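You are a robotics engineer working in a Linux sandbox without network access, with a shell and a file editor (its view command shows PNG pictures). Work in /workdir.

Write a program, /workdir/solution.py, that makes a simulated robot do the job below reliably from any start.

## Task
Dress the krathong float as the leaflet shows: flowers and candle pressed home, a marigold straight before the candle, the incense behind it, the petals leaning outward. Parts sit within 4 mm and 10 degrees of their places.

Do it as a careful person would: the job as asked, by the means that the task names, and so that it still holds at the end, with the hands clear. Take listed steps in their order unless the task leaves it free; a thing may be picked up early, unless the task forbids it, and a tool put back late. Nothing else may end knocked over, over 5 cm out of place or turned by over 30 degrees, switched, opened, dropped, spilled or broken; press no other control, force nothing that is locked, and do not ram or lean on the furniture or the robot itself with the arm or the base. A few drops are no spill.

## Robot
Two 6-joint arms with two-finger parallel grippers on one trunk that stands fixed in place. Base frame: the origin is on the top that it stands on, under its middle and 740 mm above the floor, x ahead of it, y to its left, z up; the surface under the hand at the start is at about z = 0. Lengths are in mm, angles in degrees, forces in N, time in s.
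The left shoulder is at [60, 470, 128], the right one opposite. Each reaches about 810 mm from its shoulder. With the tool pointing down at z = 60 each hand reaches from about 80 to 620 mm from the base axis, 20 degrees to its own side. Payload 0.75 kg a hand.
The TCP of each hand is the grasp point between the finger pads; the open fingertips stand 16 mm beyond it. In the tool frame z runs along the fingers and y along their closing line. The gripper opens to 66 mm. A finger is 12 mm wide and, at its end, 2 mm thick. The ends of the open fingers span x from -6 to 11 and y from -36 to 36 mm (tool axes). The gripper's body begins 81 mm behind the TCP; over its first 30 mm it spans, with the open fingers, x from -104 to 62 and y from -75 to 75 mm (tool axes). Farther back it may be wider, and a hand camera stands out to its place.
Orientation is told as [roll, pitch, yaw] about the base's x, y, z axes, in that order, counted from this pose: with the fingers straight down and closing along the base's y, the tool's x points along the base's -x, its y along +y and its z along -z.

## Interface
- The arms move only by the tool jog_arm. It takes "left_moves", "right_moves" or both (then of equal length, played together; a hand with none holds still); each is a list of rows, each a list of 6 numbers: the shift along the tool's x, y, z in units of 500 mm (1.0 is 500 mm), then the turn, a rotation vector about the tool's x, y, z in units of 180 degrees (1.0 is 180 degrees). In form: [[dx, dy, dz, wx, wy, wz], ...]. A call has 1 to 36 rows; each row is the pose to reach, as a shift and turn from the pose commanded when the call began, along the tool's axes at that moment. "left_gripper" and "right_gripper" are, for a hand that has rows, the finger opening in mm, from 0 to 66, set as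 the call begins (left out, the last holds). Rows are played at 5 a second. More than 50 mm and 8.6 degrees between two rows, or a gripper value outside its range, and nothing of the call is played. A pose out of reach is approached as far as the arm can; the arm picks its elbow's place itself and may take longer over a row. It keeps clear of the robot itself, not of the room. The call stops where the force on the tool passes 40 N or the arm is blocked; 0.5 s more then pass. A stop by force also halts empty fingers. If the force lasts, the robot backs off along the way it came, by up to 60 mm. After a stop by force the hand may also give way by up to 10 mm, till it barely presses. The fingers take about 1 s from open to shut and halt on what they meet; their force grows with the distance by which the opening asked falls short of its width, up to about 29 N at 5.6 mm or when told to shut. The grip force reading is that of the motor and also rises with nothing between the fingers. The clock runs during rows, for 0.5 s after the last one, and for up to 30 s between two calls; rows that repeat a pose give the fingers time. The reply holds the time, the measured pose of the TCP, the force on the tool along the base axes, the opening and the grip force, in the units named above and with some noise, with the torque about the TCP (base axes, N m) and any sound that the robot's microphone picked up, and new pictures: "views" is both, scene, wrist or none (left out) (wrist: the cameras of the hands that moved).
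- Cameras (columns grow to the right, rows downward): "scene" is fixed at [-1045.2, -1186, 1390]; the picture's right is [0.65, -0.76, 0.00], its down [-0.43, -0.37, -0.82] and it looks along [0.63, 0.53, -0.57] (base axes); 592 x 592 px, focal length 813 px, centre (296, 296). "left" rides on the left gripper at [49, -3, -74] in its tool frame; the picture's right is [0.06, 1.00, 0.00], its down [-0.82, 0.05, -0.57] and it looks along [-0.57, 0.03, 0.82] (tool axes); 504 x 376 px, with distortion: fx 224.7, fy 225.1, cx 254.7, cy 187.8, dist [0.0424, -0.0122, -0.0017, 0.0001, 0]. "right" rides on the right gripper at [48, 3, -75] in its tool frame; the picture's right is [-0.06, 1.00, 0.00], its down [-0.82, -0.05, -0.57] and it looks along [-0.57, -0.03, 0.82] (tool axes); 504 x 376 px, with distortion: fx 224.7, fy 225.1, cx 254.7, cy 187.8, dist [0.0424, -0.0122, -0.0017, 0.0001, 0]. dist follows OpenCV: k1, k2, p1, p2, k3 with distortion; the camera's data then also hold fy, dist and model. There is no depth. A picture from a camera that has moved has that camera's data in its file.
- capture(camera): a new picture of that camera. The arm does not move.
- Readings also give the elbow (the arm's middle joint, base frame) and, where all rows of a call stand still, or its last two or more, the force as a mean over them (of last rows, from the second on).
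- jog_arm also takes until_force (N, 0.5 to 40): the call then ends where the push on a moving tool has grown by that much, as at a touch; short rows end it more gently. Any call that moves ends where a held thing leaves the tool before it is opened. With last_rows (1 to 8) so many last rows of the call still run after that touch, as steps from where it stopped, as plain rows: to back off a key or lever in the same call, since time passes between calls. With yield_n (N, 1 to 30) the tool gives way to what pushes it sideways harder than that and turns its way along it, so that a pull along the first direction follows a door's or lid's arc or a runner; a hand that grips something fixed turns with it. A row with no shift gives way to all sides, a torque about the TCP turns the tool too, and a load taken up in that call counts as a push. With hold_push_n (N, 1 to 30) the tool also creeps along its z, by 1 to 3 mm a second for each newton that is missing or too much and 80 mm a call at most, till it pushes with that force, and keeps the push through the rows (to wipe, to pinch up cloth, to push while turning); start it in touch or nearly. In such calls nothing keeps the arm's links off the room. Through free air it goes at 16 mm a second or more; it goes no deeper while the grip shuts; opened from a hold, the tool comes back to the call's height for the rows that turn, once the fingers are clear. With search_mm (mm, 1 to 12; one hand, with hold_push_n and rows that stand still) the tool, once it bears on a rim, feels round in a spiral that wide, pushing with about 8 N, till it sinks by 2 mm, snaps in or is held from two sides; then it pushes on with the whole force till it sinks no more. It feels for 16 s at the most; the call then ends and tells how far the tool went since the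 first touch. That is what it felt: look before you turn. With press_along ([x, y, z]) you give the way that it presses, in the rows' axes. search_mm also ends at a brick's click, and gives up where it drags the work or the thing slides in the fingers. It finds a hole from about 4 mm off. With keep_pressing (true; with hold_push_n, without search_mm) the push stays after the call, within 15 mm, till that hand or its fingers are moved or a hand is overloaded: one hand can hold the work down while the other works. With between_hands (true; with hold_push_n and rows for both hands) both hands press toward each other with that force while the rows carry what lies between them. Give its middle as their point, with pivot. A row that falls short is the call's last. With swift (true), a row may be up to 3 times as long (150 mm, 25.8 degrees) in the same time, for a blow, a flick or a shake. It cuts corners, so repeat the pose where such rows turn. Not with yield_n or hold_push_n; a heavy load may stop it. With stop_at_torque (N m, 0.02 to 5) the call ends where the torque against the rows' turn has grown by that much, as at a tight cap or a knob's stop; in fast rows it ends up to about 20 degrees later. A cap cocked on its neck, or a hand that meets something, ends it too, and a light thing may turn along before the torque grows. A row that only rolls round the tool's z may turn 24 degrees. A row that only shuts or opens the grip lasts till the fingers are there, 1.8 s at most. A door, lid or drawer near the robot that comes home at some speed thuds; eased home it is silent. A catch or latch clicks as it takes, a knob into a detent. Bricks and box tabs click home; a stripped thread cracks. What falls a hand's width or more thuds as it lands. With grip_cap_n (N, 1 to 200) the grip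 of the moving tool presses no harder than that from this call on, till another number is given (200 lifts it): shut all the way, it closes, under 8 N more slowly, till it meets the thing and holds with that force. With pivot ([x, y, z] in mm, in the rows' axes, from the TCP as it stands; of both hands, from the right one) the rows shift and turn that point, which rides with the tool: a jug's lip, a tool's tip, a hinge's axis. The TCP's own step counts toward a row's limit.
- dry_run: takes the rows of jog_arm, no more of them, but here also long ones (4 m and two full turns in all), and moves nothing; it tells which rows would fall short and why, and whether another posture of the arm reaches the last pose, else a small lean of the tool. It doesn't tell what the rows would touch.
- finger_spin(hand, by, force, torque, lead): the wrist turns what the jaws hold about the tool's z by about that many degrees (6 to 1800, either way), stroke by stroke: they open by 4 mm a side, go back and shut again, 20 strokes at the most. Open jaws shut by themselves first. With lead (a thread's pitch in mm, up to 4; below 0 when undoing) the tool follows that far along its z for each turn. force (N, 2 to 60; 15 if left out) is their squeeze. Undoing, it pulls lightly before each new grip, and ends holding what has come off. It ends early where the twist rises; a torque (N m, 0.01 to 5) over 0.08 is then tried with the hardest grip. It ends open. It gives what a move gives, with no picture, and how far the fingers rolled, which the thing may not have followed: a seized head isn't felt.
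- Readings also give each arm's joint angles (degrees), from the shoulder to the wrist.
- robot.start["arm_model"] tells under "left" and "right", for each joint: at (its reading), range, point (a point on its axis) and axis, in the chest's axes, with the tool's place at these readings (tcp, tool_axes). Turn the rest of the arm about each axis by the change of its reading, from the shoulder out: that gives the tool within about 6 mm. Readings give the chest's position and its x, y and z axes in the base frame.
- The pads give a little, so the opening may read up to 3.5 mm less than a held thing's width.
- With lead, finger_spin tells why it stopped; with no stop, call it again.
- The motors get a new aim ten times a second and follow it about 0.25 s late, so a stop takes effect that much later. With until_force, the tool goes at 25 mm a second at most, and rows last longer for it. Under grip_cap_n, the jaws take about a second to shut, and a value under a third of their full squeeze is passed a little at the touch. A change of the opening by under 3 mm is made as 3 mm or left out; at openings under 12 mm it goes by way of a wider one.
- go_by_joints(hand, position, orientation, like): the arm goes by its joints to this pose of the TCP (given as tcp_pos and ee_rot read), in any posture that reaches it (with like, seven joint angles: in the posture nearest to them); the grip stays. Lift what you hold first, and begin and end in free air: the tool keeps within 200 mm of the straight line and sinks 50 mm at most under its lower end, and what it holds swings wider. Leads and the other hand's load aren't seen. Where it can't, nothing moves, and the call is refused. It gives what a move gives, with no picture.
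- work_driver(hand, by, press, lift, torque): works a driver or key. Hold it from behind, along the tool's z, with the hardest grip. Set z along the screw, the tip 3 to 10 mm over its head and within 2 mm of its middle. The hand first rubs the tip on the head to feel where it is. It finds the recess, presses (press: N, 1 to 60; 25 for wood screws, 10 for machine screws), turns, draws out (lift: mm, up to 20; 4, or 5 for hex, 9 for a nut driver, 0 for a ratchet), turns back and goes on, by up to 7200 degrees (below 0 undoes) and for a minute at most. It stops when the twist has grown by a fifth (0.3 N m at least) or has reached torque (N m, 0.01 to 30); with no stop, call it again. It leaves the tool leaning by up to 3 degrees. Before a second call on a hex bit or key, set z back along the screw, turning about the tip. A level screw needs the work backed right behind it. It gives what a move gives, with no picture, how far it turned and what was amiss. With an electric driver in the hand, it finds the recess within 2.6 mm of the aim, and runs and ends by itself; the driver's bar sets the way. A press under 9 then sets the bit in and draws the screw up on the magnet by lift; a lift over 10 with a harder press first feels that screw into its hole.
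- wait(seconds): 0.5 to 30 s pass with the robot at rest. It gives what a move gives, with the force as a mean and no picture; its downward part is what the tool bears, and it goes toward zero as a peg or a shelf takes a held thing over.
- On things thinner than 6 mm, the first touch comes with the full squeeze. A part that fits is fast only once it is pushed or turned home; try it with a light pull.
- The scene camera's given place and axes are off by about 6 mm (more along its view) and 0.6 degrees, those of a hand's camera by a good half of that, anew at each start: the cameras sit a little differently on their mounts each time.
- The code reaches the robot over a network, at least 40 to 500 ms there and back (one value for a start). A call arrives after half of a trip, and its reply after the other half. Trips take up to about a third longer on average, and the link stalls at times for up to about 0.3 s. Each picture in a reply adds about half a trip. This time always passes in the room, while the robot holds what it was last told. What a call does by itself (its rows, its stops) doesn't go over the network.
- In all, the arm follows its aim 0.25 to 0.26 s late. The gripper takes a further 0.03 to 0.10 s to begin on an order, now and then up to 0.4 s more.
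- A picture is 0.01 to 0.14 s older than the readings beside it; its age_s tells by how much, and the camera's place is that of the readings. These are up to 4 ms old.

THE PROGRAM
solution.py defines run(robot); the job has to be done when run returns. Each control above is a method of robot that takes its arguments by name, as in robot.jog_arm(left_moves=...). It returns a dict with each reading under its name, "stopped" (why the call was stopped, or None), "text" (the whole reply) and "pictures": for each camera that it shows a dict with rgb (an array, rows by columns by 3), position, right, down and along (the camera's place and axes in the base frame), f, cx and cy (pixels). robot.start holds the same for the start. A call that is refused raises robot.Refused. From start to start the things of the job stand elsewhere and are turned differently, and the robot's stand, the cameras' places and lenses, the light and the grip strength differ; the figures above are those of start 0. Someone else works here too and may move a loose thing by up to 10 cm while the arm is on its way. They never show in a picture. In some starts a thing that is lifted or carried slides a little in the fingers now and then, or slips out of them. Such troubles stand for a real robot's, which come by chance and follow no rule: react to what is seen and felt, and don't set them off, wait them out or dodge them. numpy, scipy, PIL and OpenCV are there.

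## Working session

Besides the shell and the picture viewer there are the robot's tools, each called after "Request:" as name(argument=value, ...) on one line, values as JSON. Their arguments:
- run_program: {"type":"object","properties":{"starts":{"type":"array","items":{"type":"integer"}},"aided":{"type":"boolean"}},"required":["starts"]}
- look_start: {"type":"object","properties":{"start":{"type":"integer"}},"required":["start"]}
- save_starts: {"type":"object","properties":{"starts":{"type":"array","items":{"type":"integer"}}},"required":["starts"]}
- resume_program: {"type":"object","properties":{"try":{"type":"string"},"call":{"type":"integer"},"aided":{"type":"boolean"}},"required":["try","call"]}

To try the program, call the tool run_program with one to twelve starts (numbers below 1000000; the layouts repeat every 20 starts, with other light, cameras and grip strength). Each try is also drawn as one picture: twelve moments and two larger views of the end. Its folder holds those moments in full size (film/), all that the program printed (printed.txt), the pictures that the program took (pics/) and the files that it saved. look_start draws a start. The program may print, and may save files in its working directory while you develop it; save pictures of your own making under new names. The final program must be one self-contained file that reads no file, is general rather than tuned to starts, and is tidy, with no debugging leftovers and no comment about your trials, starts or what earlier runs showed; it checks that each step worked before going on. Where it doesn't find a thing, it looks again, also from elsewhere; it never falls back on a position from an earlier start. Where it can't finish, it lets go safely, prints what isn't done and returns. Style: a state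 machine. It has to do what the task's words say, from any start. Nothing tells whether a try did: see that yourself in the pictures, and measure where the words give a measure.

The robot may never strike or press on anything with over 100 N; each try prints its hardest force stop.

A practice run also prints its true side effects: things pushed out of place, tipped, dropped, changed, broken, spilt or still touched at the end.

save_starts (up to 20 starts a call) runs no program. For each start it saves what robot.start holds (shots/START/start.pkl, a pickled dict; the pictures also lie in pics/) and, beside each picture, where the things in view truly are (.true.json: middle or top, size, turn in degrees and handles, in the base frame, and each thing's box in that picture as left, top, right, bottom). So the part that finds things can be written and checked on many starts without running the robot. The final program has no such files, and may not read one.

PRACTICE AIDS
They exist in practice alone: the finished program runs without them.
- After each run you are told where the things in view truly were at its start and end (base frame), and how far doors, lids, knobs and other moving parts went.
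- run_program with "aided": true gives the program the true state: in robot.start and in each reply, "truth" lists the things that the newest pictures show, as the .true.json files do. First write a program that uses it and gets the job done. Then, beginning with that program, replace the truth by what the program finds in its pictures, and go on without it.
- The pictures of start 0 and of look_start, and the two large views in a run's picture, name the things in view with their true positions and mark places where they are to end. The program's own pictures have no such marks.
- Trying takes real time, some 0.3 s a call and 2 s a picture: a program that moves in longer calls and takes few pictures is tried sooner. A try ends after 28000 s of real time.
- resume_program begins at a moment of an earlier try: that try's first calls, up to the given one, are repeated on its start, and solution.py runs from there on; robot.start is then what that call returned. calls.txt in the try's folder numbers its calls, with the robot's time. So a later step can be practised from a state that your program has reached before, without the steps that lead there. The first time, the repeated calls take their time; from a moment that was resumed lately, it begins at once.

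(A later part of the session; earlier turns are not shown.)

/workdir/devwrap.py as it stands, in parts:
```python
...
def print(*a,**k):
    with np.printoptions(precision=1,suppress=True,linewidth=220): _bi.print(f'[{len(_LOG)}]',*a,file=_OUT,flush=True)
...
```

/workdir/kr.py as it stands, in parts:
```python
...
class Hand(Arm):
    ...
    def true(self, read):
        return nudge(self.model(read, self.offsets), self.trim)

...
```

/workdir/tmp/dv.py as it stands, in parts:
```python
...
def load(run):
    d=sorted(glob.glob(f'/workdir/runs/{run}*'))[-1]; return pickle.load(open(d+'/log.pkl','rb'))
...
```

```bash
cd /workdir && cat src/e_parts.py src/f_things.py
```

```text
# ---------------------------------------------------------------- the parts
# A part's origin is the point of its pin or tab, with z up; a petal leans toward its x.

PETAL_BEND, PETAL_TAB = 12.0, 22.0
BLADE = shift(0, 0, PETAL_TAB) @ rot_y(PETAL_BEND)


def ring(radius, height, count=12):
    angles = np.arange(count) * 2 * np.pi / count
    return np.c_[radius * np.cos(angles), radius * np.sin(angles), np.full(count, height)]


def box(half_x, half_y, low, high):
    return np.array([[x, y, z] for x in (-half_x, half_x) for y in (-half_y, half_y) for z in (low, high)], float)


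def rod(radius, low, high):
    return np.vstack([ring(radius, z) for z in np.linspace(low, high, int((high - low) / 5) + 2)])


def pompom(radius, half_height, middle, squareness):
    """A flower head: something between a ball and a cube."""
    sphere = np.vstack([ring(np.cos(a), np.sin(a), 24) for a in np.radians(np.arange(-80, 81, 20))])
    sphere /= np.linalg.norm(sphere, squareness, axis=1, keepdims=True)
    return sphere * vec(radius, radius, half_height) + vec(0, 0, middle)


def blade():
    outline = ((-4, 22), (5, 24), (13, 26), (26, 22.3), (39, 16.4), (50, 9), (56, 4.5), (61.5, 0.5))
    return apply(BLADE, [[x, y * width, z] for z, width in outline
                         for x in (-2.5, 2.5) for y in (-1, -0.5, 0, 0.5, 1)])


def grips(yaws, reach, *choices, frame=np.eye(4)):
    """Tolls and tool poses for a part: each choice is a height on it and a lean, the best one first.

    The part lies this far along the fingers.
    """
    return [(0.3 * rank, frame @ hand_pose(height * UP, yaw, lean) @ shift(-1, 0, -reach))
            for rank, (height, lean) in enumerate(choices) for yaw in yaws]


@dataclass
class Kind:
    name: str
    colour: str
    body: np.ndarray        # points all over what shows of it
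    grips: list             # tolls and tool poses in which to take it when it stands
    side: str               # the hand that sets it
    depth: float            # how deep it stands in its rack and in the slice
    widths: tuple           # the least and the greatest opening that reads when it is held
    opening: float          # to go round it and to let it go
    squeeze: float          # the grip's force
    snaps: bool
    pin: tuple              # where its pin shows above the point, its radius, and the colour weights that find it


SQUARE, ROUND = range(0, 360, 90), range(0, 360, 12)
KINDS = {kind.name: kind for kind in (
    Kind("marigold", "orange", pompom(15.9, 11.4, 32.4, 3.0), grips(SQUARE, 9, (33, 35)),
         "right", 20, (17, 36), 42, 20, True, (9, 1.4, (0, -1, 0))),
    Kind("amaranth", "purple", pompom(11.1, 11.0, 31.3, 2.7), grips(SQUARE, 10, (32, 35)),
         "right", 20, (10, 26), 30, 14, True, (11, 1.4, (0, -1, 0))),
    Kind("candle", "yellow", rod(6.8, 20.2, 90), grips(ROUND, 2, (68, 32)),
         "right", 20, (9, 16), 26, 20, True, (10, 1.8, (0, -1, 0))),
    Kind("incense", "wood", rod(2.45, 45, 140), grips(ROUND, 3, (88, 28), (106, 22), (131, 14)),
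         "right", 22, (1.8, 7), 15, 28, False, (30, 1.5, (1, -1, 0))),
    Kind("petal", "green", blade(), grips((-90, 90), 0, (40, 0), (40, 12), (40, 24), (40, -12), frame=BLADE),
         "left", 18, (2.5, 9), 26, 20, False, ()))}


class Part:
    """One part, placed relative to whatever holds it: a rack, a hand, the slice or the table."""

    def __init__(self, kind, holder, local):
        self.kind, self.holder, self.local = KINDS[kind], holder, local
        self.gripped = None     # how it sat in the hand when that was last sure

    @property
    def pose(self):
        return self.holder.pose @ self.local

    def backed(self, grip, distance):
        """A tool pose on the part, drawn back along the part's length."""
        return shift((self.pose @ BLADE if self.kind.name == "petal" else self.pose)[:3, 2] * distance) @ grip

    def taken_by(self, hand, spot):
        """Pass into a hand, whose fingers meet at this spot and draw the part into their middle plane."""
        local = inverse(hand.pose) @ self.pose
        if self.kind.name == "petal":
            face = (local @ BLADE)[:3, 0]
            turn = np.cross(face, vec(0, np.sign(face[1]), 0))
        else:
            turn = np.cross(local[:3, 2], unit(local[:3, 2] * vec(1, 0, 1)))
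        spot = apply(local, spot)
        self.holder, self.local = hand, nudge(local, np.r_[0, -spot[1], 0, np.degrees(turn)], spot)
        self.gripped = self.local
        return self

    def match(self, view, pose, reach):
        return weighted(trace(view, *silhouette(view, apply(pose, self.kind.body), 3.0), self.kind.colour, reach), 0.12)

    def shown(self, view):
        """The share of the part that has its colour in the view, of what the fingers leave to see."""
        body = self.kind.body
        points = apply(self.pose, 0.75 * body + 0.25 * body.mean(axis=0))
        free = view.shows(view.project(points)) * (1 - view.share("black", points))
        return float((view.share(self.kind.colour, points) * free).sum() / max(free.sum(), 5))

    def track_in_hand(self, view, spread):
        """Find how the part sits between the fingers, starting from how it was gripped."""
        hand, kind = self.holder, self.kind
        frame = shift(hand.pose[:3, 3]) @ rot_z(heading(view.pose[:, 2]))
        fit = Fit(view, self.pose, lambda pose, reach: self.match(view, pose, reach), spread, (14, 6, 3), frame)
        point = trace_pin(view, fit.pose, *kind.pin) if kind.pin else None
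        if point is not None or not kind.pin:
            def match(pose, reach):
                ends = [pin_down(pose[None, :3, 3], [point], 6.0)] if kind.pin else []
                return np.vstack([self.match(view, pose, reach)] + ends)
            fit = Fit(view, hand.pose @ self.gripped, match, spread, (20, 6, 3), frame)
        note('in hand', fit.change, fit.count, len(fit.misses), point is not None)
        self.local = inverse(hand.pose) @ fit.pose
        return fit


# ---------------------------------------------------------------- the slice and the racks

SLICE_RADIUS, SLICE_TOP, RACK_TOP = 89.0, 36.0, 26.0
RIM_WEIGHT, SLOT_WEIGHT, HOLE_WEIGHT = 0.15, 0.4, 10.0
GRID_STEP, GRID_CORNER, GRID_SIZE = 3.0, vec(-30.0, -620.0), (230, 420)


def plan_view(views, score, height):
    """The views' scores laid out on a level plane, as seen from above."""
    cells = np.stack(np.meshgrid(*map(np.arange, GRID_SIZE), indexing="ij"), -1) * GRID_STEP + GRID_CORNER
    points = np.dstack([cells, np.full(GRID_SIZE, height)])
    total, seen = np.zeros(GRID_SIZE, np.float32), np.zeros(GRID_SIZE, np.float32)
    for view in views:
        pixels = view.project(points).astype(np.float32)
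        steep = (view.pose[2, 3] - height) / np.linalg.norm(points - view.pose[:3, 3], axis=2)
        weight = view.shows(pixels) * ramp(steep, 0.3, 0.8) * cv2.remap(1 - view.mask("black"), pixels, None, 1)
        total += weight * cv2.remap(score(view), pixels, None, 1)
        seen += weight
    return total / np.maximum(seen, 0.5)


class Thing:
    """Something loose that stands flat on the table."""

    pose = None

    def candidates(self, views, count=3):
        """The poses at which the thing's footprint best covers its colours."""
        chart = plan_view(views, self.score, self.top)
        cells = (np.stack(np.mgrid[-55:56, -55:56], -1) * GRID_STEP).reshape(-1, 2)
        scores = []
        for yaw in self.yaws:
            gap = self.distance(apply(rot_z(-yaw), np.c_[cells, np.zeros(len(cells))])).reshape(111, 111)
            stamp = (gap < -2) - 0.7 * ((gap > 8) & (gap < 26))
            scores.append(cv2.filter2D(chart, -1, stamp / (gap < -2).sum(), borderType=cv2.BORDER_CONSTANT))
        best, yaws = np.max(scores, axis=0), np.argmax(scores, axis=0)
        for _ in range(count):
            cell = np.unravel_index(best.argmax(), best.shape)
            if best[cell] > 0.15:
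                yield flat(*(GRID_CORNER + GRID_STEP * vec(*cell)), self.yaws[yaws[cell]])
            cv2.circle(best, (int(cell[1]), int(cell[0])), 12, -9.0, -1)

    def fit(self, hand, view, guess, slack, reaches, match=None):
        spread = vec(slack, slack, view.doubt[0], view.doubt[1], view.doubt[1], slack / 2)
        return Fit(view, guess, lambda pose, reach: (match or self.match)(view, pose, reach), spread, reaches,
                   shift(hand.true(view.read)[:3, 3]))

    def track(self, hand, view):
        """Find the thing in a new view, where it was or wherever it has been moved to."""
        if self.pose is not None:
            for slack, reaches in ((3.0, (6, 3, 2)), (8.0, (20, 10, 4, 2))):
                if self.accept(hand, view, self.fit(hand, view, self.pose, slack, reaches)):
                    return True
        for guess in self.candidates([view]):
            if self.accept(hand, view, self.fit(hand, view, self.refine(hand, view, guess), 10.0, (12, 6, 3, 2))):
                return True
        return False

    def refine(self, hand, view, guess):
        return guess

    def accept(self, hand, view, fit):
        if not self.agrees(view, fit):
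            return False
        self.pose = hand.level(view, fit.pose)
        note(self.name, self.pose[:2, 3], round(heading(self.pose[:, 0]), 1), 'trim', hand.trim[2:5], 'n', fit.count, 'doubt', fit.doubt.round(2).tolist())
        return True


class Seat:
    """A hole or slot in the slice; its x points outward, and it takes one kind of part."""

    def __init__(self, kind, pose):
        self.kind, self.pose, self.filled = kind, shift(0, 0, SLICE_TOP) @ pose, False
        mouth = box(1.7, 10.55, 0, 0)[[0, 2, 6, 4]] if kind == "petal" else ring(2.32, 0)
        self.mouth, self.home = apply(self.pose, mouth), self.pose @ shift(0, 0, -KINDS[kind].depth)


class Slice(Thing):
    """The banana trunk slice. The candle's front is toward its -y."""

    name, top, yaws = "slice", SLICE_TOP, [0.0]
    surface = np.vstack([ring(radius, SLICE_TOP, int(0.8 * radius)) for radius in np.arange(9.0, 90.0, 8.0)]
                        + [ring(SLICE_RADIUS, height, 60) for height in (12, 24)])

    def __init__(self):
        self.seats = [Seat(("marigold", "amaranth")[k % 2], rot_z(45 * k) @ shift(53, 0, 0)) for k in range(8)]
        self.seats += [Seat("candle", shift(0, -13, 0))]
        self.seats += [Seat("incense", shift(x, y, 0)) for x, y in ((18, 12), (0, 19), (-18, 12))]
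        self.seats += [Seat("petal", rot_z(22.5 + 45 * k) @ shift(79, 0, 0)) for k in range(8)]

    def distance(self, points):
        return np.linalg.norm(points[..., :2], axis=-1) - SLICE_RADIUS

    def score(self, view):
        cream = view.mask("cream")
        return cream - 0.6 * view.mask("cloth") * (1 - cream) - view.mask("wood")

    def in_sight(self, view, pose, points):
        """Which of these points show, past the hand and the parts that stand in the slice."""
        free = view.free_of([apply(pose @ seat.home, KINDS[seat.kind].body) for seat in self.seats if seat.filled])
        pixels = view.project(points)
        return view.shows(pixels, 10) & (sample(free, pixels) > 0.5)

    def rim(self, view, pose):
        points, normals = silhouette(view, apply(pose, ring(SLICE_RADIUS - 2.5, SLICE_TOP, 90)), 5)
        shown = self.in_sight(view, pose, points)
        return points[shown], normals[shown]

    def slot_edges(self, view, pose):
        edges = [np.hstack(silhouette(view, apply(pose, seat.mouth), 2.0)) for seat in self.seats
                 if seat.kind == "petal" and not seat.filled and view.shows(view.project(apply(pose, seat.mouth))).any()]
        edges = np.vstack(edges + [np.zeros((0, 5))])
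        edges = edges[self.in_sight(view, pose, edges[:, :3])]
        return edges[:, :3], -edges[:, 3:]

    def match_rim(self, view, pose, reach):
        return weighted(trace_shade(view, *self.rim(view, pose), reach, (-9, -0.08)), RIM_WEIGHT)

    def match_holes(self, view, pose, reach):
        points, pixels, spots = [], [], view.spots()
        for seat in self.seats if len(spots) else []:
            mouth = view.project(apply(pose, seat.mouth))
            if seat.filled or seat.kind == "petal" or not view.shows(mouth).all():
                continue
            middle, area = (pose @ seat.pose)[:3, 3], cv2.contourArea(mouth.astype(np.float32))
            misses = np.linalg.norm(spots[:, :2] - view.project(middle), axis=1)
            misses[np.abs(spots[:, 2] - area) > 0.3 * area + 5] = np.inf
            if misses.min() < reach:
                points.append(middle)
                pixels.append(spots[misses.argmin(), :2])
        return pin_down(np.reshape(points, (-1, 3)), np.reshape(pixels, (-1, 2)), HOLE_WEIGHT)

    def match(self, view, pose, reach):
        slots = weighted(trace_shade(view, *self.slot_edges(view, pose), reach, (-0.3, 0.3)), SLOT_WEIGHT)
        return np.vstack([self.match_holes(view, pose, reach), self.match_rim(view, pose, reach), slots])

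    def refine(self, hand, view, guess):
        """Centre a rough pose by the rim, then turn it until holes and parts are where they show."""
        guess = self.fit(hand, view, guess, 15.0, (25, 12, 6, 3), self.match_rim).pose
        spots = view.spots()[:, :2]
        holes = np.array([seat.pose[:3, 3] for seat in self.seats if not seat.filled]).reshape(-1, 3)
        heads = [(KINDS[seat.kind].colour, apply(seat.pose, vec(0, 0, 12))) for seat in self.seats if seat.filled]
        scale = view.focal / length(guess[:3, 3] - view.pose[:3, 3])

        def merit(pose):
            gaps = np.linalg.norm(view.project(apply(pose, holes))[:, None] - spots, axis=2) / scale
            return (np.exp(-(gaps.min(axis=1, initial=99) / 4) ** 2).sum()
                    + 0.5 * sum(view.share(colour, apply(pose, head)) for colour, head in heads))
        return max((guess @ rot_z(yaw) for yaw in range(0, 360, 2)), key=merit)

    def agrees(self, view, fit):
        """The rim and the open holes and slots are where the fit expects to see them."""
        rim, slots, holes = (((fit.rows[:, 7] == weight) & (np.abs(fit.misses) < 1.3)).sum()
                             for weight in (RIM_WEIGHT, SLOT_WEIGHT, HOLE_WEIGHT))
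        middles = apply(fit.pose, [seat.pose[:3, 3] for seat in self.seats])
        wanted = self.in_sight(view, fit.pose, middles) & [not seat.filled for seat in self.seats]
        around = sample(cv2.dilate(view.bright, np.ones((11, 11), np.uint8)), view.project(middles))
        dark = sample(cv2.erode(view.bright, np.ones((3, 3), np.uint8)), view.project(middles)) < 0.72 * around
        note('agree', rim, len(self.rim(view, fit.pose)[0]), slots, holes // 2, wanted.sum(), (wanted & ~dark).sum())
        return (rim >= 0.5 * len(self.rim(view, fit.pose)[0]) and rim + slots + 5 * holes >= 35
                and (wanted & ~dark).sum() <= wanted.sum() // 5)


class Rack(Thing):
    """A wooden block with parts standing in it."""

    top, yaws = RACK_TOP, np.arange(-90.0, 90.0, 6.0)

    def __init__(self, name, half, places):
        self.name, self.half = name, vec(*half)
        self.surface = np.array([[x, y, RACK_TOP] for x in np.linspace(-half[0], half[0], half[0] // 5 + 1)
                                 for y in np.linspace(-half[1], half[1], half[1] // 5 + 1)])
        self.parts = [Part(kind, self, place @ shift(0, 0, RACK_TOP - KINDS[kind].depth)) for kind, place in places]

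    def distance(self, points):
        return (np.abs(points[..., :2]) - self.half).max(axis=-1)

    def score(self, view):
        own = {part.kind.colour for part in self.parts}
        return view.mask("wood") - view.mask("cloth") + sum(view.mask(colour) * (1 if colour in own else -2)
                                                            for colour in ("orange", "purple", "green"))

    def outline(self, view, pose):
        points, normals = silhouette(view, apply(pose, box(*self.half, 0, RACK_TOP)))
        straight = (np.abs(apply(inverse(pose), points)[:, :2]) - self.half).min(axis=1) < -6
        return points[straight], normals[straight]

    def match(self, view, pose, reach):
        edges = weighted(trace(view, *self.outline(view, pose), "wood", reach, "cloth"), 0.5)
        return np.vstack([edges] + [part.match(view, pose @ part.local, reach) for part in self.parts
                                    if part.holder is self and self.pose is not None and reach < 25])

    def refine(self, hand, view, guess):
        """Fit a rough pose by the edges and take the way round in which the parts show best."""
        guess = self.fit(hand, view, guess, 15.0, (25, 12, 6, 3)).pose
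        return max((guess, guess @ rot_z(180)), key=lambda pose: self.parts_shown(view, pose))

    def parts_shown(self, view, pose):
        return sum(view.share(part.kind.colour, apply(pose @ part.local, part.kind.body)).mean()
                   for part in self.parts if part.holder is self and part.kind.name != "incense")

    def agrees(self, view, fit):
        """The edges fit in both directions, and no bare table shows inside them."""
        points, normals = self.outline(view, fit.pose)
        bare = (sample(view.mask("cloth"), view.project(points) - 4 * normals) > 0.5).sum()
        misses = np.abs(fit.misses[fit.rows[:, 7] == 0.5])
        count = (misses < 1.5).sum()
        note('agree', count, len(misses), bare, fit.count, len(fit.misses))
        return count >= 15 and bare <= 0.1 * count and count > 0.7 * len(misses)


def make_racks():
    flowers = [(kind, shift(x, y, 0)) for kind, y in (("marigold", 27.5), ("amaranth", -27.5))
               for x in (-82.5, -27.5, 27.5, 82.5)]
    sticks = [("incense" if x > -75 else "candle", shift(x, 0, 0)) for x in (-75, -25, 25, 75)]
    petals = [("petal", flat(x + 1, y, 180) @ rot_y(3)) for x in (-87, -29, 29, 87) for y in (-45, 45)]
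    return (Rack("flower rack", (105, 50), flowers), Rack("stick rack", (100, 30), sticks),
            Rack("petal rack", (105, 75), petals))
```

```bash
cd /workdir && cat src/g_plan.py src/h_job.py
```

```text
# ---------------------------------------------------------------- keeping clear

HAND_BOXES = np.array([[[0, 0, -93.5], [31, 78, 18.5]],         # middle and half size of the fingers' rail,
                       [[48, 0, -97.5], [18, 18, 27.5]],        # the camera,
                       [[-59, 0, -127.5], [59, 45, 32.5]],      # the motor
                       [[0, 0, -185.0], [35, 40, 70.0]]])       # and the wrist
HAND_CORNERS = np.vstack([box(*half[:2], -half[2], half[2]) + middle for middle, half in HAND_BOXES])
POLE = np.vstack([ring(52 if height < 150 else 35, height, 20) for height in range(10, 420, 18)])
APPROACH = 55.0         # how high over a grip the hand stops to look
BLOCKED = 10.0          # the cost of a way from which on it is not taken
REACH_LIMITS = {"right": 545.0, "left": 430.0}      # of the slice's middle from the working shoulder


def outside(excess):
    """Distance from a box, given by how far a point exceeds its half sizes."""
    return np.linalg.norm(np.maximum(excess, 0), axis=-1) + np.minimum(excess.max(axis=-1), 0)


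def hand_gaps(points, opening):
    """Distance of points, given in the tool's frame, from the hand."""
    x, y, z = points.T
    back = np.clip(16 - z, 0, 96)
    thick = 1 + 0.16 * back
    finger = np.c_[np.abs(x - 2) - 5.5 - 0.3 * back, np.abs(np.abs(y) - opening / 2 - thick) - thick,
                   np.abs(z + 32) - 48]
    return np.minimum(outside(finger), outside(np.abs(points - HAND_BOXES[:, :1]) - HAND_BOXES[:, 1:]).min(axis=0))


def forearm_gap(hand, pose):
    """The room between the robot's pole and an arm that reaches past it."""
    arm = (pose[:3, 3] - HAND * pose[:3, 2] - hand.shoulder)[:2]
    return length(hand.shoulder[:2] + arm * np.clip(-hand.shoulder[:2] @ arm / (arm @ arm), 0, 1)) - 68


def raised(pose, height):
    return shift(0, 0, height) @ pose


class Obstacles:
    """Groups of points that a hand has to keep clear of; the room behind them counts less."""

    def __init__(self, groups, backdrop):
        groups = groups + [backdrop]
        self.points, self.count = np.vstack(groups), len(groups)
        self.group = np.repeat(np.arange(len(groups)), [len(group) for group in groups])

    def gaps(self, pose, opening, part=None):
        """The gap to each group and to the table, of the hand and of a part that it holds."""
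        local = apply(inverse(pose), self.points)
        near = np.linalg.norm(local - vec(-10, 0, -60), axis=1) < 230
        found = hand_gaps(local[near], opening)
        lowest = np.vstack([HAND_CORNERS, box(5.5, opening / 2 + 2, 16, 16) + vec(2, 0, 0)])
        if part:
            low, high = np.minimum(part.kind.body.min(axis=0), 0), part.kind.body.max(axis=0)
            around = apply(inverse(part.local), local[near])
            found = np.minimum(found, outside(np.abs(around - (low + high) / 2) - (high - low) / 2))
            lowest = np.vstack([lowest, part.local[:3, 3]])
        gaps = np.full(self.count, 99.0)
        np.minimum.at(gaps, self.group[near], found)
        gaps[-1] = 5 + gaps[-1] / 4
        return np.r_[gaps, apply(pose, lowest)[:, 2].min()]

    def hidden(self, eye, point):
        """From 0 to 1, how nearly something stands in the line of sight to a point on the slice."""
        offsets = self.points[self.points[:, 2] > SLICE_TOP + 2] - point
        way = unit(eye - point)
        along = np.clip(offsets @ way, 0, length(eye - point))
        return float(ramp(np.linalg.norm(offsets - along[:, None] * way, axis=1).min(), 7, 3))

    def cost(self, hand, poses, opening):
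        """How cramped and awkward a straight way through these poses is."""
        joints = np.array([hand.solve(hand.reading_for(pose)) for pose in poses])
        margin = min((joints - JOINT_LOW).min(), (JOINT_HIGH - joints).min(), joints[:, 4].min() - 12)
        if margin < 2:
            return 99.0 - margin
        gaps = np.min([np.r_[self.gaps(pose, opening), forearm_gap(hand, pose)] for pose in poses], axis=0)
        return float((np.maximum(1 - gaps / 10, 0) ** 2).sum() + 5 * np.maximum(-gaps, 0).sum()
                     + 0.3 * ramp(margin, 20, 0) ** 2 + 0.4 * ramp(joints[:, 4].min(), 45, 10) ** 2
                     + 2.0 * ramp(joints[:, 2].min(), 55, 24) ** 2 + 0.1 * (np.abs(joints[:, 3]).max() / 90) ** 2)


def within_reach(hand, pose):
    """The pose, drawn toward the shoulder as far as need be."""
    inward = unit((hand.shoulder - pose[:3, 3]) * vec(1, 1, 0))
    while hand.solve(pose)[2] < JOINT_LOW[2] + 4:
        pose = shift(8 * inward) @ pose
    return pose


def route(hand, goal, obstacles):
    """Read poses to a true one: up, across and down, by the lowest way that is clear."""
    start, goal, opening = hand.read, hand.reading_for(goal), max(hand.width, 20)
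    best = (-np.inf, None)
    for rise in (0, 15, 30, 50, 75, 100, 140, 190):
        height = max(start[2, 3], goal[2, 3]) + rise
        first, last = (within_reach(hand, raised(pose, height - pose[2, 3])) for pose in (start, goal))
        back = unit(np.cross(UP, last[:3, 3] - first[:3, 3]))
        for detour in (0, 60, -60):
            middle = hand.straight(first, last, 30)
            middle = [within_reach(hand, shift(back * detour * np.sin(np.pi * (k + 1) / len(middle))) @ pose)
                      for k, pose in enumerate(middle)]
            if min(hand.margin(pose) for pose in middle) < 0:
                continue
            gap = min(obstacles.gaps(hand.true(pose), opening, hand.part)[:-2].min() for pose in middle)
            merit = min(gap, 18) - rise / 100 - abs(detour) / 20
            if merit > best[0]:
                best = (merit, hand.straight(start, first, 25) + middle + hand.straight(last, goal, 25) + [goal])
            if gap >= 18:
                return best[1]
    if best[0] < 0:
        raise Trouble(f"there is no clear way for the {hand.side} hand")
    return best[1]


def viewpoint(hand, target, height, turn, lean, obstacles):
    """A clear pose from which the hand's camera sees a point between and below the fingers."""
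    options = []
    for rise, share in ((0, 1), (0, 0.7), (0, 0.4), (0, 0), (35, 1), (35, 0), (70, 0)):
        yaw = heading(target - hand.shoulder) + turn * share
        for slant in range(lean, 50, 5):
            pose = hand_pose(vec(0, 0, height + rise), yaw, slant)
            eye = (pose @ hand.mount)[:3, 3]
            seen = eye + rot_z(yaw)[:3, 0] * (eye[2] - target[2]) * np.tan(np.radians(slant + 18))
            pose = shift((target - seen) * vec(1, 1, 0)) @ pose
            if hand.solve(pose)[2] > JOINT_LOW[2] + 10:
                break
        pose = within_reach(hand, pose)
        gap = min(obstacles.gaps(pose, hand.width, hand.part)[:-2].min(), forearm_gap(hand, pose), hand.margin(pose) * 4)
        options.append((min(gap, 14), pose))
    return max(options, key=lambda option: option[0])[1]


class Bench:
    """What is known of the things on the table, and the plans that follow from it."""

    def __init__(self):
        self.slice, self.racks = Slice(), make_racks()
        self.parts = [part for rack in self.racks for part in rack.parts]

    def obstacles(self, without=()):
        groups, backdrop = [POLE], [np.zeros((0, 3))]
        for thing in (self.slice, *self.racks):
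            if thing.pose is not None:
                points = apply(thing.pose, thing.surface)
                foot = max(points[:, 0].max() + 12, 470)
                backdrop.append(np.array([[foot + 0.4 * z, thing.pose[1, 3] + y, z]
                                          for y in range(-160, 161, 20) for z in range(10, 280, 20)]))
                groups += [points] * (thing not in without)
        groups += [apply(part.pose, part.kind.body[::1 + len(part.kind.body) // 100]) for part in self.parts
                   if part not in without and not isinstance(part.holder, Hand) and part.holder and part.holder.pose is not None]
        return Obstacles(groups, np.vstack(backdrop))

    def open_seats(self, hand, kind):
        """The empty seats for a kind of part, in the order in which they are best filled."""
        seats = [seat for seat in self.slice.seats if seat.kind == kind.name]
        far_first = sorted(seats, key=lambda seat: -length((self.slice.pose @ seat.pose)[:3, 3] - hand.shoulder))
        if kind.name == "incense" and len(seats) == 3:
            far_first = seats if far_first.index(seats[0]) < far_first.index(seats[2]) else seats[::-1]
        return [seat for seat in far_first if not seat.filled]

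    def plan_place(self, hand, part, local, seats):
        """The cost, the seat and the part's pose in the slice that suit a part held like this."""
        kind, obstacles, options = part.kind, self.obstacles([part]), []
        for rank, seat in enumerate(seats):
            for yaw in [0] if kind.name == "petal" else range(0, 360, 8):
                home = seat.home @ rot_z(yaw)
                pose = self.slice.pose @ home @ inverse(local)
                cost = obstacles.cost(hand, [pose, raised(pose, kind.depth + 30)], kind.opening)
                cost += 2 * obstacles.hidden((raised(pose, kind.depth + 3) @ hand.mount)[:3, 3],
                                             (self.slice.pose @ seat.pose)[:3, 3])
                options.append((cost + 1.5 * rank, seat, home))
            if min(option[0] for option in options) < 1.5 * (rank + 1):
                break
        return min(options, key=lambda option: option[0])

    def plan_pick(self, hand, parts):
        """The cost, the part and the tool's pose on it that are easiest both to take and to set."""
        options, placing, seats = [], {}, self.open_seats(hand, parts[0].kind)
        for part in parts:
            obstacles = self.obstacles([part])
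            for toll, grip in part.kind.grips:
                pose, slant = part.pose @ grip, tuple(np.round(grip[2, :3], 2))
                cost = obstacles.cost(hand, [pose, part.backed(pose, 25), part.backed(pose, APPROACH)],
                                      part.kind.opening)
                if cost < BLOCKED and slant not in placing:
                    placing[slant] = self.plan_place(hand, part, inverse(grip), seats)[0]
                options.append((toll + cost + placing.get(slant, 0), part, grip))
        return min(options, key=lambda option: option[0])

    def rack_gap(self, places):
        """The room between the slice, at each of these places, and the nearest rack."""
        return np.min([outside(np.abs(apply(inverse(rack.pose), places)[..., :2]) - rack.half)
                       for rack in self.racks], axis=0) - SLICE_RADIUS

    def station(self, hand):
        """A place within easy reach of the hand to which the slice can be drawn in a straight line."""
        here = self.slice.pose[:3, 3]
        places = np.array([[x, y, 0.0] for x in range(150, 400, 5) for y in range(-100, 300, 5)])
        ways = self.rack_gap(here + (places - here) * np.linspace(0.15, 1, 12)[:, None, None])
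        reach = np.linalg.norm((places - hand.shoulder)[:, :2], axis=1) - REACH_LIMITS[hand.side]
        cost = (np.maximum(reach + 30, 0) + 2 * np.maximum(reach - 40, 0)
                + 2 * np.maximum(245 - np.linalg.norm(places, axis=1), 0)
                + 0.7 * np.maximum(45 - ways[-1], 0) + 20 * np.maximum(min(22, self.rack_gap(here)) - ways.min(0), 0)
                + 0.05 * np.linalg.norm(places - here, axis=1))
        return places[cost.argmin()]

    def plan_drag(self, hand, way):
        """The cost and the tool's pose on the slice for drawing it along a way with the fingertips."""
        obstacles, options = self.obstacles([self.slice]), []
        still = self.obstacles([self.slice] + [part for part in self.parts if part.holder is self.slice])
        for angle in range(0, 360, 45):
            spot = apply(rot_z(angle), vec(77, 0, SLICE_TOP))
            trailing = 0.5 - 0.5 * unit(way) @ unit(self.slice.pose[:3, :3] @ spot * vec(1, 1, 0))
            for yaw in range(0, 360, 30):
                for lean in (0, 18, 36):
                    grip = hand_pose(spot, yaw, lean) @ shift(-2, 0, -16)
                    grip = raised(grip, 5.5 * np.sin(np.radians(lean)))
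                    pose = self.slice.pose @ grip
                    cost = obstacles.cost(hand, [pose, raised(pose, 40)], 12)
                    if cost < BLOCKED:
                        cost += still.cost(hand, [shift(way * t) @ pose for t in (0.5, 1.15)], 12)
                    options.append((cost + 2 * trailing + lean / 100, grip))
        return min(options, key=lambda option: option[0])


# ---------------------------------------------------------------- the job

PARKED = {"left": hand_pose(vec(240, 420, 260), -15), "right": hand_pose(vec(240, -410, 260), 15)}
OVERVIEW = {"left": ((330, 330), (330, 60)), "right": ((330, -300), (330, -130), (300, 40))}
FINGERTIPS = vec(2, 0, 16)
PATIENCE = 90           # steps that one part may take; a trouble counts as eight


class Job:
    """The state machine. Each state does one step, checks it and returns the next state."""

    def __init__(self, robot):
        self.robot, self.bench = robot, Bench()
        self.slice = self.bench.slice
        self.hands = {side: Hand(robot, side) for side in ("left", "right")}
        self.hand = self.hands["right"]
        self.kind = self.seat = self.home = None
        self.misses = self.effort = self.drags = 0
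        self.surveyed = []

    def run(self):
        state = self.survey
        while state:
            self.effort += 1
            if self.effort > PATIENCE:
                state = self.give_up
            note('==', state.__name__)
            try:
                state = state()
            except (Trouble, self.robot.Refused) as trouble:
                note('TROUBLE', trouble)
                self.effort += 8
                state = None if state == self.give_up else self.recover
        self.report()

    def report(self):
        for kind in KINDS:
            count = sum(seat.kind == kind and not seat.filled for seat in self.slice.seats)
            if count:
                print(f"Not done: {count} x {kind} not set in the slice.")

    # Moves and looks that the states share.

    def use(self, side):
        """Make this the working hand, with the other one out of its way."""
        if self.hand.side != side:
            self.travel(PARKED[self.hand.side])
            self.hand = self.hands[side]
        return self.hand

    def travel(self, pose, **options):
        self.hand.follow(route(self.hand, pose, self.bench.obstacles()), **options)

    def look_at(self, target, height, turn=0, lean=5):
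        self.travel(viewpoint(self.hand, target, height, turn, lean, self.bench.obstacles()))
        return self.hand.look()

    def overview(self):
        return [self.look_at(vec(x, y, 20), 250) for x, y in OVERVIEW[self.hand.side]]

    def find(self, thing, views=None):
        """Look for a thing where it was, then wherever an overview suggests."""
        def places():
            if thing.pose is not None:
                yield thing.pose
            yield from thing.candidates(views or self.overview())
        for place in places():
            for height, turn, lean in ((215, 0, 10), (200, -40, 20), (200, 40, 20)):
                if thing.track(self.hand, self.look_at(apply(place, thing.top * UP), height, turn, lean)):
                    return
        raise Trouble(f"the {thing.name} is nowhere to be seen")

    def calibrate(self):
        """Learn the working hand's errors from views of the slice; return an overview."""
        hand = self.hand
        views = self.overview()
        hand.white = table_colour(views)
        for view in views:
            view.paint(hand.white)
        self.find(self.slice, views)
        sights = []
        for height, turn, lean in ((175, -55, 15), (175, 0, 28), (175, 55, 15), (165, 15, 0)):
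            view = self.look_at(apply(self.slice.pose, SLICE_TOP * UP), height, turn, lean)
            if self.slice.track(hand, view):
                sights.append(view)
        if len(sights) < 3:
            raise Trouble("the slice shows too poorly to go by")
        hand.find_fingers(views + sights)
        hand.calibrate(sights)
        note('offsets', hand.offsets, 'mount', difference(hand.mount, hand.stated_mount)[:3])
        self.find(self.slice)
        for view in views:
            view.pose = hand.model(view.read, hand.offsets) @ hand.mount
        return views

    def over_seat(self, height):
        """The hand's pose with the held part's point this high over the mouth of its seat."""
        return raised(self.slice.pose @ self.home @ inverse(self.hand.part.local), self.kind.depth + height)

    def mouth(self):
        return (self.slice.pose @ self.seat.pose)[:3, 3]

    def offset(self):
        """Where the held part's point is, counted from the mouth of its seat."""
        return self.hand.part.pose[:3, 3] - self.mouth()

    def sight(self):
        """Find both the slice and the held part in a new view."""
        view = self.hand.look()
        if not self.hand.holds():
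            raise Trouble(f"the {self.kind.name} has slipped out")
        if not self.slice.track(self.hand, view):
            raise Trouble("the slice is not where it was")
        self.hand.part.track_in_hand(view, vec(2, 0.8, 0.7, 1.5, 2.5, 0.5))
        note('off', self.offset(), 'turn', difference(self.hand.part.pose, self.slice.pose @ self.home)[3:])
        return view

    # The states.

    def survey(self):
        """Let each hand learn its errors and find the slice and its racks."""
        for side in ("left", "right"):
            if side not in self.surveyed:
                self.use(side)
                views = self.calibrate()
                for rack in self.bench.racks:
                    if rack.parts[0].kind.side == side:
                        self.find(rack, views)
                self.surveyed.append(side)
        self.effort = 0
        return self.choose

    def choose(self):
        """Take up the next kind of part in the leaflet's order."""
        wanted = {seat.kind for seat in self.slice.seats if not seat.filled}
        self.kind = next((kind for kind in KINDS.values() if kind.name in wanted), None)
        if self.kind is None:
            return self.finish
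        if self.hand.side != self.kind.side:
            self.use(self.kind.side)
            self.find(self.slice)
            self.drags = 0
        if length((self.slice.pose[:3, 3] - self.hand.shoulder)[:2]) > REACH_LIMITS[self.hand.side]:
            if length(self.bench.station(self.hand) - self.slice.pose[:3, 3]) > 25 + 15 * self.drags:
                return self.draw_slice
        return self.pick

    def draw_slice(self):
        """Press the fingertips on the slice and draw it nearer."""
        hand = self.hand
        station = self.bench.station(hand)
        cost, grip = self.bench.plan_drag(hand, station - self.slice.pose[:3, 3])
        note('station', station, 'cost', cost)
        if cost >= BLOCKED:
            return self.pick
        self.travel(raised(self.slice.pose @ grip, 45), grip=12)
        before = self.slice.pose
        if not self.slice.track(hand, hand.look()):
            raise Trouble("the slice is not where it was")
        if length(difference(self.slice.pose, before)) > 15:
            return self.choose
        self.drags += 1
        hand.go(raised(self.slice.pose @ grip, -3), 8)
        start, way = hand.read, station - self.slice.pose[:3, 3]
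        hand.bear([start] * 2, FINGERTIPS, -20 * UP)
        hand.bear(hand.straight(start, shift(way) @ start, 8), FINGERTIPS, 7 * unit(way) - 20 * UP)
        hand.relax()
        self.slice.pose = shift(way) @ self.slice.pose
        hand.go(raised(hand.pose, 45))
        self.find(self.slice)
        return self.choose

    def pick(self):
        """Take the easiest part of the kind out of its rack."""
        hand, kind = self.hand, self.kind
        parts = [part for part in self.bench.parts if part.kind is kind and part.holder in self.bench.racks]
        if not parts:
            return self.give_up
        cost, part, grip = self.bench.plan_pick(hand, parts)
        note(kind.name, 'pick cost', round(cost, 2), part.pose[:3, 3], hand.solve(part.pose @ grip), grip[2, 3])
        if cost >= BLOCKED:
            raise Trouble(f"no {kind.name} can be reached")
        self.travel(part.backed(part.pose @ grip, APPROACH), grip=kind.opening)
        before, view = part.pose, hand.look()
        if not part.holder.track(hand, view):
            note('rack not tracked')
            self.find(part.holder)
            return self.pick
        note('moved', difference(part.pose, before), 'shown', part.shown(view))
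        if length(difference(part.pose, before)) > 12:
            return self.pick
        if part.shown(view) < 0.3:
            note('MISSING')
            part.holder = None
            return self.choose
        goal = part.pose @ grip
        if length((part.backed(goal, APPROACH) - hand.pose)[:2, 3]) > 4:
            hand.go(part.backed(goal, APPROACH - 12), 10)
        hand.go(part.backed(goal, 10), 10)
        hand.creep(np.zeros(3), goal[:3, 3])
        if length(hand.pose[:3, 3] - goal[:3, 3]) > 5:
            raise Trouble(f"the fingers do not get round the {kind.name}")
        hand.grip(0, grip_cap_n=kind.squeeze)
        note('width', hand.width, difference(hand.pose, goal))
        if not kind.widths[0] < hand.width < kind.widths[1]:
            raise Trouble(f"the {kind.name} is not in the fingers")
        hand.part, hand.snapped, self.misses = part.taken_by(hand, grip[:3, 3]), False, 0
        hand.go(raised(hand.pose, kind.depth + 15), 7)
        return self.carry

    def carry(self):
        """Bring the part over its seat."""
        hand, part = self.hand, self.hand.part
        cost, self.seat, self.home = self.bench.plan_place(hand, part, part.local,
                                                           self.bench.open_seats(hand, self.kind))
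        note('place cost', round(cost, 2), 'seat', self.slice.seats.index(self.seat), hand.solve(self.over_seat(0)))
        if cost >= BLOCKED:
            raise Trouble(f"no seat for the {self.kind.name} can be reached")
        self.travel(self.over_seat(30))
        before = self.slice.pose
        self.sight()
        return self.carry if length(difference(self.slice.pose, before)) > 12 else self.align

    def align(self):
        """Come down on the seat in steps, looking each time."""
        hand, part = self.hand, self.hand.part
        hand.go(self.over_seat(16), 6)
        self.sight()
        hand.creep(part.local[:3, 3], self.mouth() + 9 * UP)
        if self.offset()[2] > 6.5:
            hand.creep(part.local[:3, 3], self.mouth() + 4.5 * UP)
        self.sight()
        return self.enter

    def enter(self):
        """Put the point into the mouth, so lightly that a miss does no harm."""
        hand, point = self.hand, self.hand.part.local[:3, 3]
        aim = self.mouth() + apply(rot_z(137 * self.misses), vec(0.55 * max(self.misses - 1, 0) ** 0.7, 0, 0))
        hand.creep(point, aim - 3.5 * UP)
        if self.offset()[2] > -2.2:
            hand.lean_on(2.5)
        note('entered', self.offset(), hand.force)
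        return self.sink if self.offset()[2] < -2.2 else self.back_off

    def back_off(self):
        """The point stands on the slice: learn from that how it sits in the hand, and lift it."""
        hand, part = self.hand, self.hand.part
        note('BLOCKED')
        view = self.sight()
        ray = part.pose[:3, 3] - view.pose[:3, 3]
        part.local = inverse(hand.pose) @ shift(-ray * self.offset()[2] / ray[2]) @ part.pose
        part.gripped = part.local
        hand.relax()
        hand.go(raised(hand.pose, 26), 6, touching=True)
        self.misses += 1
        return self.align

    def sink(self):
        """Lower the part to the bottom; one that snaps in is pushed harder until it is heard to."""
        hand, part, kind = self.hand, self.hand.part, self.kind
        line, point, bias = hand.read, part.local[:3, 3], np.zeros(6)
        hand.go(raised(hand.pose, -kind.depth - self.offset()[2] - 1), 4, touching=True)
        note('sunk', self.offset()[2], hand.force, hand.width)
        note(hand.look() and 'looked')
        for force in range(7, 40, 4):
            if hand.snapped or not kind.snaps and (force > 7 or self.offset()[2] < 1.5 - kind.depth):
                break
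            upright = raised(line, hand.read[2, 3] - line[2, 3])
            bias[3:] += 0.6 * (hand.solve(upright) - hand.solve(hand.read))[3:] * (force > 7)
            hand.bear([upright] * 2, point, -force * UP, bias)
            note('press', force, difference(hand.read, line), hand.force, hand.snapped)
        if kind.snaps and not hand.snapped:
            raise Trouble(f"the {kind.name} does not snap in")
        return self.release

    def release(self):
        hand, part = self.hand, self.hand.part
        hand.relax()
        hand.grip(self.kind.opening)
        hand.part, part.holder, part.local, self.seat.filled = None, self.slice, self.home, True
        self.effort = 0
        hand.go(part.backed(hand.pose, 45), 10)
        view = hand.look()
        note('after', self.slice.track(hand, view), part.shown(view))
        return self.choose

    def recover(self):
        """After a trouble: stop pushing, come up and get one's bearings again."""
        hand = self.hand
        hand.relax()
        if hand.holds() and hand.snapped:
            return self.release
        if hand.part and not hand.holds():
            note('LOST', hand.part.pose[:3, 3])
            hand.part.holder, hand.part = None, None
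        if not hand.part and self.kind and hand.width < self.kind.opening - 3:
            hand.grip(self.kind.opening)
        if hand.pose[2, 3] < 200:
            hand.go(within_reach(hand, raised(hand.pose, 45)), 10, touching=True)
        if len(self.surveyed) < 2:
            return self.survey
        self.find(self.slice)
        return self.carry if hand.part else self.choose

    def give_up(self):
        return self.finish()

    def finish(self):
        self.travel(PARKED[self.hand.side])


def run(robot):
    Job(robot).run()
```

```bash
cd /workdir && ls . tmp runs | head -150; cat tmp/dv.py tmp/ov.py tmp/sm.py tmp/ed.py
```

```text
.:
__pycache__
build.py
devwrap.py
kr.py
lib0.py
lib1.py
pics
runs
shots
solution.py
src
start0
tmp
vis0.py

runs:
002_start1
003_start1
004_start10
005_start10
006_start10
007_start10
008_start10
009_start10
010_start10
011_start1
011_start3
011_start6
011_start9
013_start19
014_start0
014_start30
015_start2
016_start2
017_start2
018_start2
018_start5
019_start2
020_start6
021_start1
021_start3
021_start5
021_start6
022_start5
022_start6
023_start14
024_start15

tmp:
a.jpg
an1.py
an2.py
an3.py
an4.py
an_survey.py
an_survey2.py
an_survey3.py
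an_survey4.py
an_survey5.py
b.jpg
cls.py
cmds.py
dv.py
e1.py
ed.py
en.py
exp_creep.py
exp_crush.py
exp_data.py
exp_search.py
exp_settle.py
exp_survey.py
fake.py
fing.py
fing2.py
fing3.py
grip.py
hd.py
lay.py
lm.py
m0.jpg
m1.jpg
m2.jpg
m3.jpg
m4.jpg
mm.py
mont.py
obs.pkl
ov.py
partviews.pkl
pe.py
pz.py
rackdim.py
rect.py
rp.py
sl.py
slot.py
sm.py
survey.pkl
t1.py
t2.py
t3.py
t4.py
t5.py
t6.py
t7.py
t8.py
t9.py
tipz.py
tr.py
truth.pkl
import sys,pickle,glob,numpy as np
sys.path.insert(0,'/workdir')
from kr import *
np.set_printoptions(precision=1,suppress=True,linewidth=220)
def load(run):
    d=sorted(glob.glob(f'/workdir/runs/{run}*'))[-1]; return pickle.load(open(d+'/log.pkl','rb'))
def getview(r):
    p=list(r['pictures'].values())[0]; v=View(p,r['view'].copy(),r['white']); return v
def topdown(v,F,hx,hy,sc=2.5):
    a,b=np.meshgrid(np.arange(-hx,hx,1/sc),np.arange(hy,-hy,-1/sc)); X=apply(F,np.stack([a,b,0*a],-1))
    return np.clip(cv2.remap(v.raw,v.project(X).astype(np.float32),None,cv2.INTER_CUBIC),0,255).astype(np.uint8)[...,::-1].copy()
def show(v,pts=(),sc=2,col=(0,255,255),crop=None,gamma=1):
    im=cv2.resize((255*np.clip(v.raw/255,0,1)**gamma).astype(np.uint8)[...,::-1].copy(),None,fx=sc,fy=sc,interpolation=cv2.INTER_CUBIC)
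    for P,c in pts:
        for p in np.reshape(P,(-1,2)):
            if np.abs(p).max()<5000: cv2.circle(im,tuple(np.round(((p+.5)*sc-.5)*16).astype(int).tolist()),12,c,-1,cv2.LINE_AA,4)
    im=im[::-1,::-1]
    if crop: im=im[int(crop[1]*sc):int(crop[3]*sc),int(crop[0]*sc):int(crop[2]*sc)]
    return im.copy()
def montage(ims,cols,name='/workdir/tmp/a.jpg'):
    h=max(i.shape[0] for i in ims); w=max(i.shape[1] for i in ims)
    M=np.zeros((h*((len(ims)+cols-1)//cols),w*cols,3),np.uint8)
    for k,i in enumerate(ims): M[k//cols*h:k//cols*h+i.shape[0],k%cols*w:k%cols*w+i.shape[1]]=i
    cv2.imwrite(name,M); print(M.shape)
# ov.py RUN cols scale crop|- idx...   (call numbers as in notes) overlays slice seats + held part
from dv import *
L=load(sys.argv[1]); cols=int(sys.argv[2]); sc=float(sys.argv[3]); crop=None if sys.argv[4]=='-' else [int(x) for x in sys.argv[4].split(',')]; ims=[]
for a in sys.argv[5:]:
    plain=a.endswith('p'); n=max(k+1 for k in range(int(a.rstrip('p'))) if 'view' in L[k]); r=L[n-1]; v=getview(r); P=[]
    if not plain:
        S=r['things'][0]
        if S is not None:
            P+=[(v.project(apply(S@s.pose,np.zeros((1,3)))),(0,0,255)) for s in Slice().seats]+[(v.project(apply(S,ring(86.5,36,90))),(0,0,255))]
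        for R,F in zip(make_racks(),r['things'][1:]):
            if F is not None and apply(inverse(v.pose@shift(0,0,10)),apply(F,box(*R.half,0,26)))[:,2].min()>0: P.append((v.project(R.outline(v,F)[0]),(255,0,255)))
        if 'part' in r:
            F=v.pose@inverse(r['mount'])@r['part'][1]; P+=[(v.project(silhouette(v,apply(F,KINDS[r['part'][0]].body),6)[0]),(255,255,0)),(v.project(F[:3,3]),(255,0,0))]
    im=show(v,P,sc,crop=crop); cv2.putText(im,str(n),(4,16),0,.55,(0,255,0),1); ims.append(im)
montage(ims,cols)
import sys,glob,re
for run in sys.argv[1:]:
  for d in sorted(glob.glob(f'/workdir/runs/{run}*')):
    out=[]; cur=dict(k='',t='')
    out.append(cur); last=''
    for l in open(d+'/notes.txt'):
        n=l.split(']')[0][1:]; m=re.match(r'\[(\d+)\] (\w+) pick cost',l)
        if m:
            k=m[2][0].upper()
            if cur.get('done',1): cur=dict(k=k,t='',done=0,b=0); out.append(cur)
            else: cur['t']+='r'
        if 'BLOCKED' in l: cur['t']+='b'
        if 'not tracked' in l: cur['t']+=f'(nt@{n})'
        if '] press' in l and 'True' in l and int(l.split()[2])>27: cur['t']+=l.split()[2]
        if '== release' in l: cur['done']=1
        if '] after False' in l: cur['t']+=f'(af@{n})'
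        if '] sunk' in l and float(l.split()[2])>-15: cur['t']+=f'(sunk{l.split()[2]}@{n})'
        if 'TROUBLE' in l: cur['t']+=f' !{n}:'+l.split('TROUBLE')[1].strip().replace('the ','')[:46]
        for w in ('LOST','MISSING','GIVEUP','Traceback','FOUND','Not done'):
            if w in l: cur['t']+=f' {w}@{n}'
    print(d.split('/')[-1],n,' '.join(c['k']+c['t'] for c in out)[:700])
def sub(f,a,b):
    f='/workdir/src/'+f; s=open(f).read(); assert s.count(a)==1,(f,a,s.count(a)); open(f,'w').write(s.replace(a,b))
def between(f,a,b,new):
    f='/workdir/src/'+f; s=open(f).read(); i=s.index(a); j=s.index(b,i) if b else len(s); open(f,'w').write(s[:i]+new+s[j:])
```

View /workdir/start0/pics/000_scene.png

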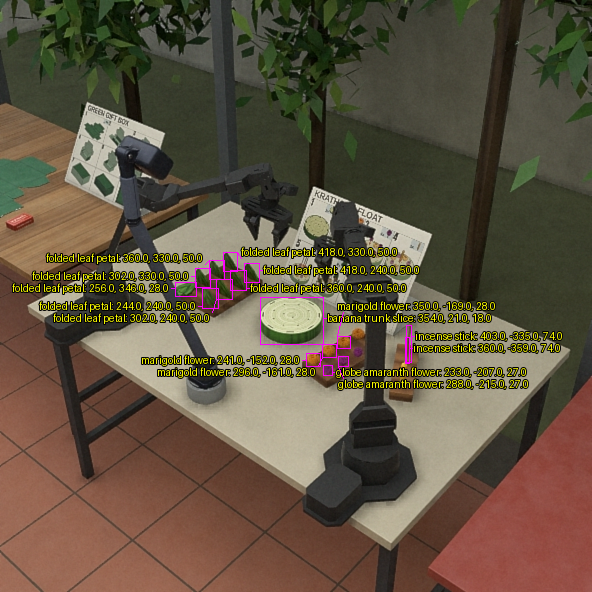

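```bash
cd /workdir && cat tmp/pz.py tmp/pe.py; python - <<'E'
import json
for t in json.load(open('/workdir/shots/0/pics/000_scene.true.json')) if True else []:
    print(t)
E
ls runs/013_start19 runs/014_start0 runs/014_start30; ls runs/013_start19/pics | wc -l
```

```text
from dv import *
ims=[]
for run,idx in (('021_start1',(0,1,2,4)),('021_start3',(0,3,4)),('021_start5',(0,1,5)),('021_start6',(0,3,6))):
    L=load(run); K=[i for i,r in enumerate(L) if r['tag'].startswith('grip<pick') and 'left_moves' in r['kw']]
    for k in idx:
        n=next(i for i in range(K[k],len(L)) if 'part' in L[i]); r=L[n]; v=getview(r); F=v.pose@inverse(r['mount'])@r['part'][1]
        P=[(v.project(apply(F@BLADE,[[2.5,0,61.5],[-2.5,0,61.5]]+[[x,y*w,z] for x in(-2.5,2.5) for y in (-1,1) for z,w in ((13,26),(-4,22))])),(255,0,0)),(v.project(apply(F,[[0,10,0],[0,-10,0]])),(0,0,255))]
        im=show(v,P,4,crop=(235,135,267,315),gamma=.75); cv2.putText(im,f'{run[-1]}:{n+1}',(2,14),0,.5,(0,255,255),1); ims.append(im)
montage(ims,13)
from dv import *
def truth_local(r):
    """true centre of held petal in the true slice frame"""
    T=r['truth']; s=[t for t in T if 'slice' in t['name']]
    if not s: return None
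    S=flat(*s[0]['centre'][:2],s[0]['yaw']); P=[t for t in T if 'petal' in t['name'] and t['centre'][2]>63]
    return (apply(inverse(S),P[0]['centre']),P[0]['yaw']-s[0]['yaw'],P[0]['tilt']) if P else None
if __name__=='__main__':
  for run in sys.argv[1:]:
    L=load(run); rows={}; key=None
    for i,r in enumerate(L):
        if r['tag'].startswith('grip<pick'): key=i+1
        if 'part' in r and r['part'][0]=='petal' and r['tag'].startswith('sight') and 'align' in r['tag']:
            t=truth_local(r)
            if t is None: continue
            H=r['view']@inverse(r['mount']); F=inverse(r['things'][0])@H@r['part'][1]
            e=F[:3,:3].T@(t[0]-apply(F,vec(7,0,42))); cam=np.sign(apply(inverse(r['part'][1]),r['mount'][:3,3])[1])
            rows.setdefault(key,[]).append([e[0],e[1]*cam,e[2],t[2],wrap(t[1]-heading(F[:,0])-90)])
    for k,v in rows.items(): v=np.array(v); print(run,k,len(v),'first',v[:2].mean(0),'all',v.mean(0))
time_s
things
runs/013_start19:
calls.txt
film
film.png
log.pkl
notes.txt
pics
printed.txt
solution.py
start.pkl

runs/014_start0:
calls.txt
film
film.png
log.pkl
notes.txt
pics
printed.txt
solution.py
start.pkl

runs/014_start30:
calls.txt
film
film.png
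log.pkl
notes.txt
pics
printed.txt
solution.py
start.pkl
56
```

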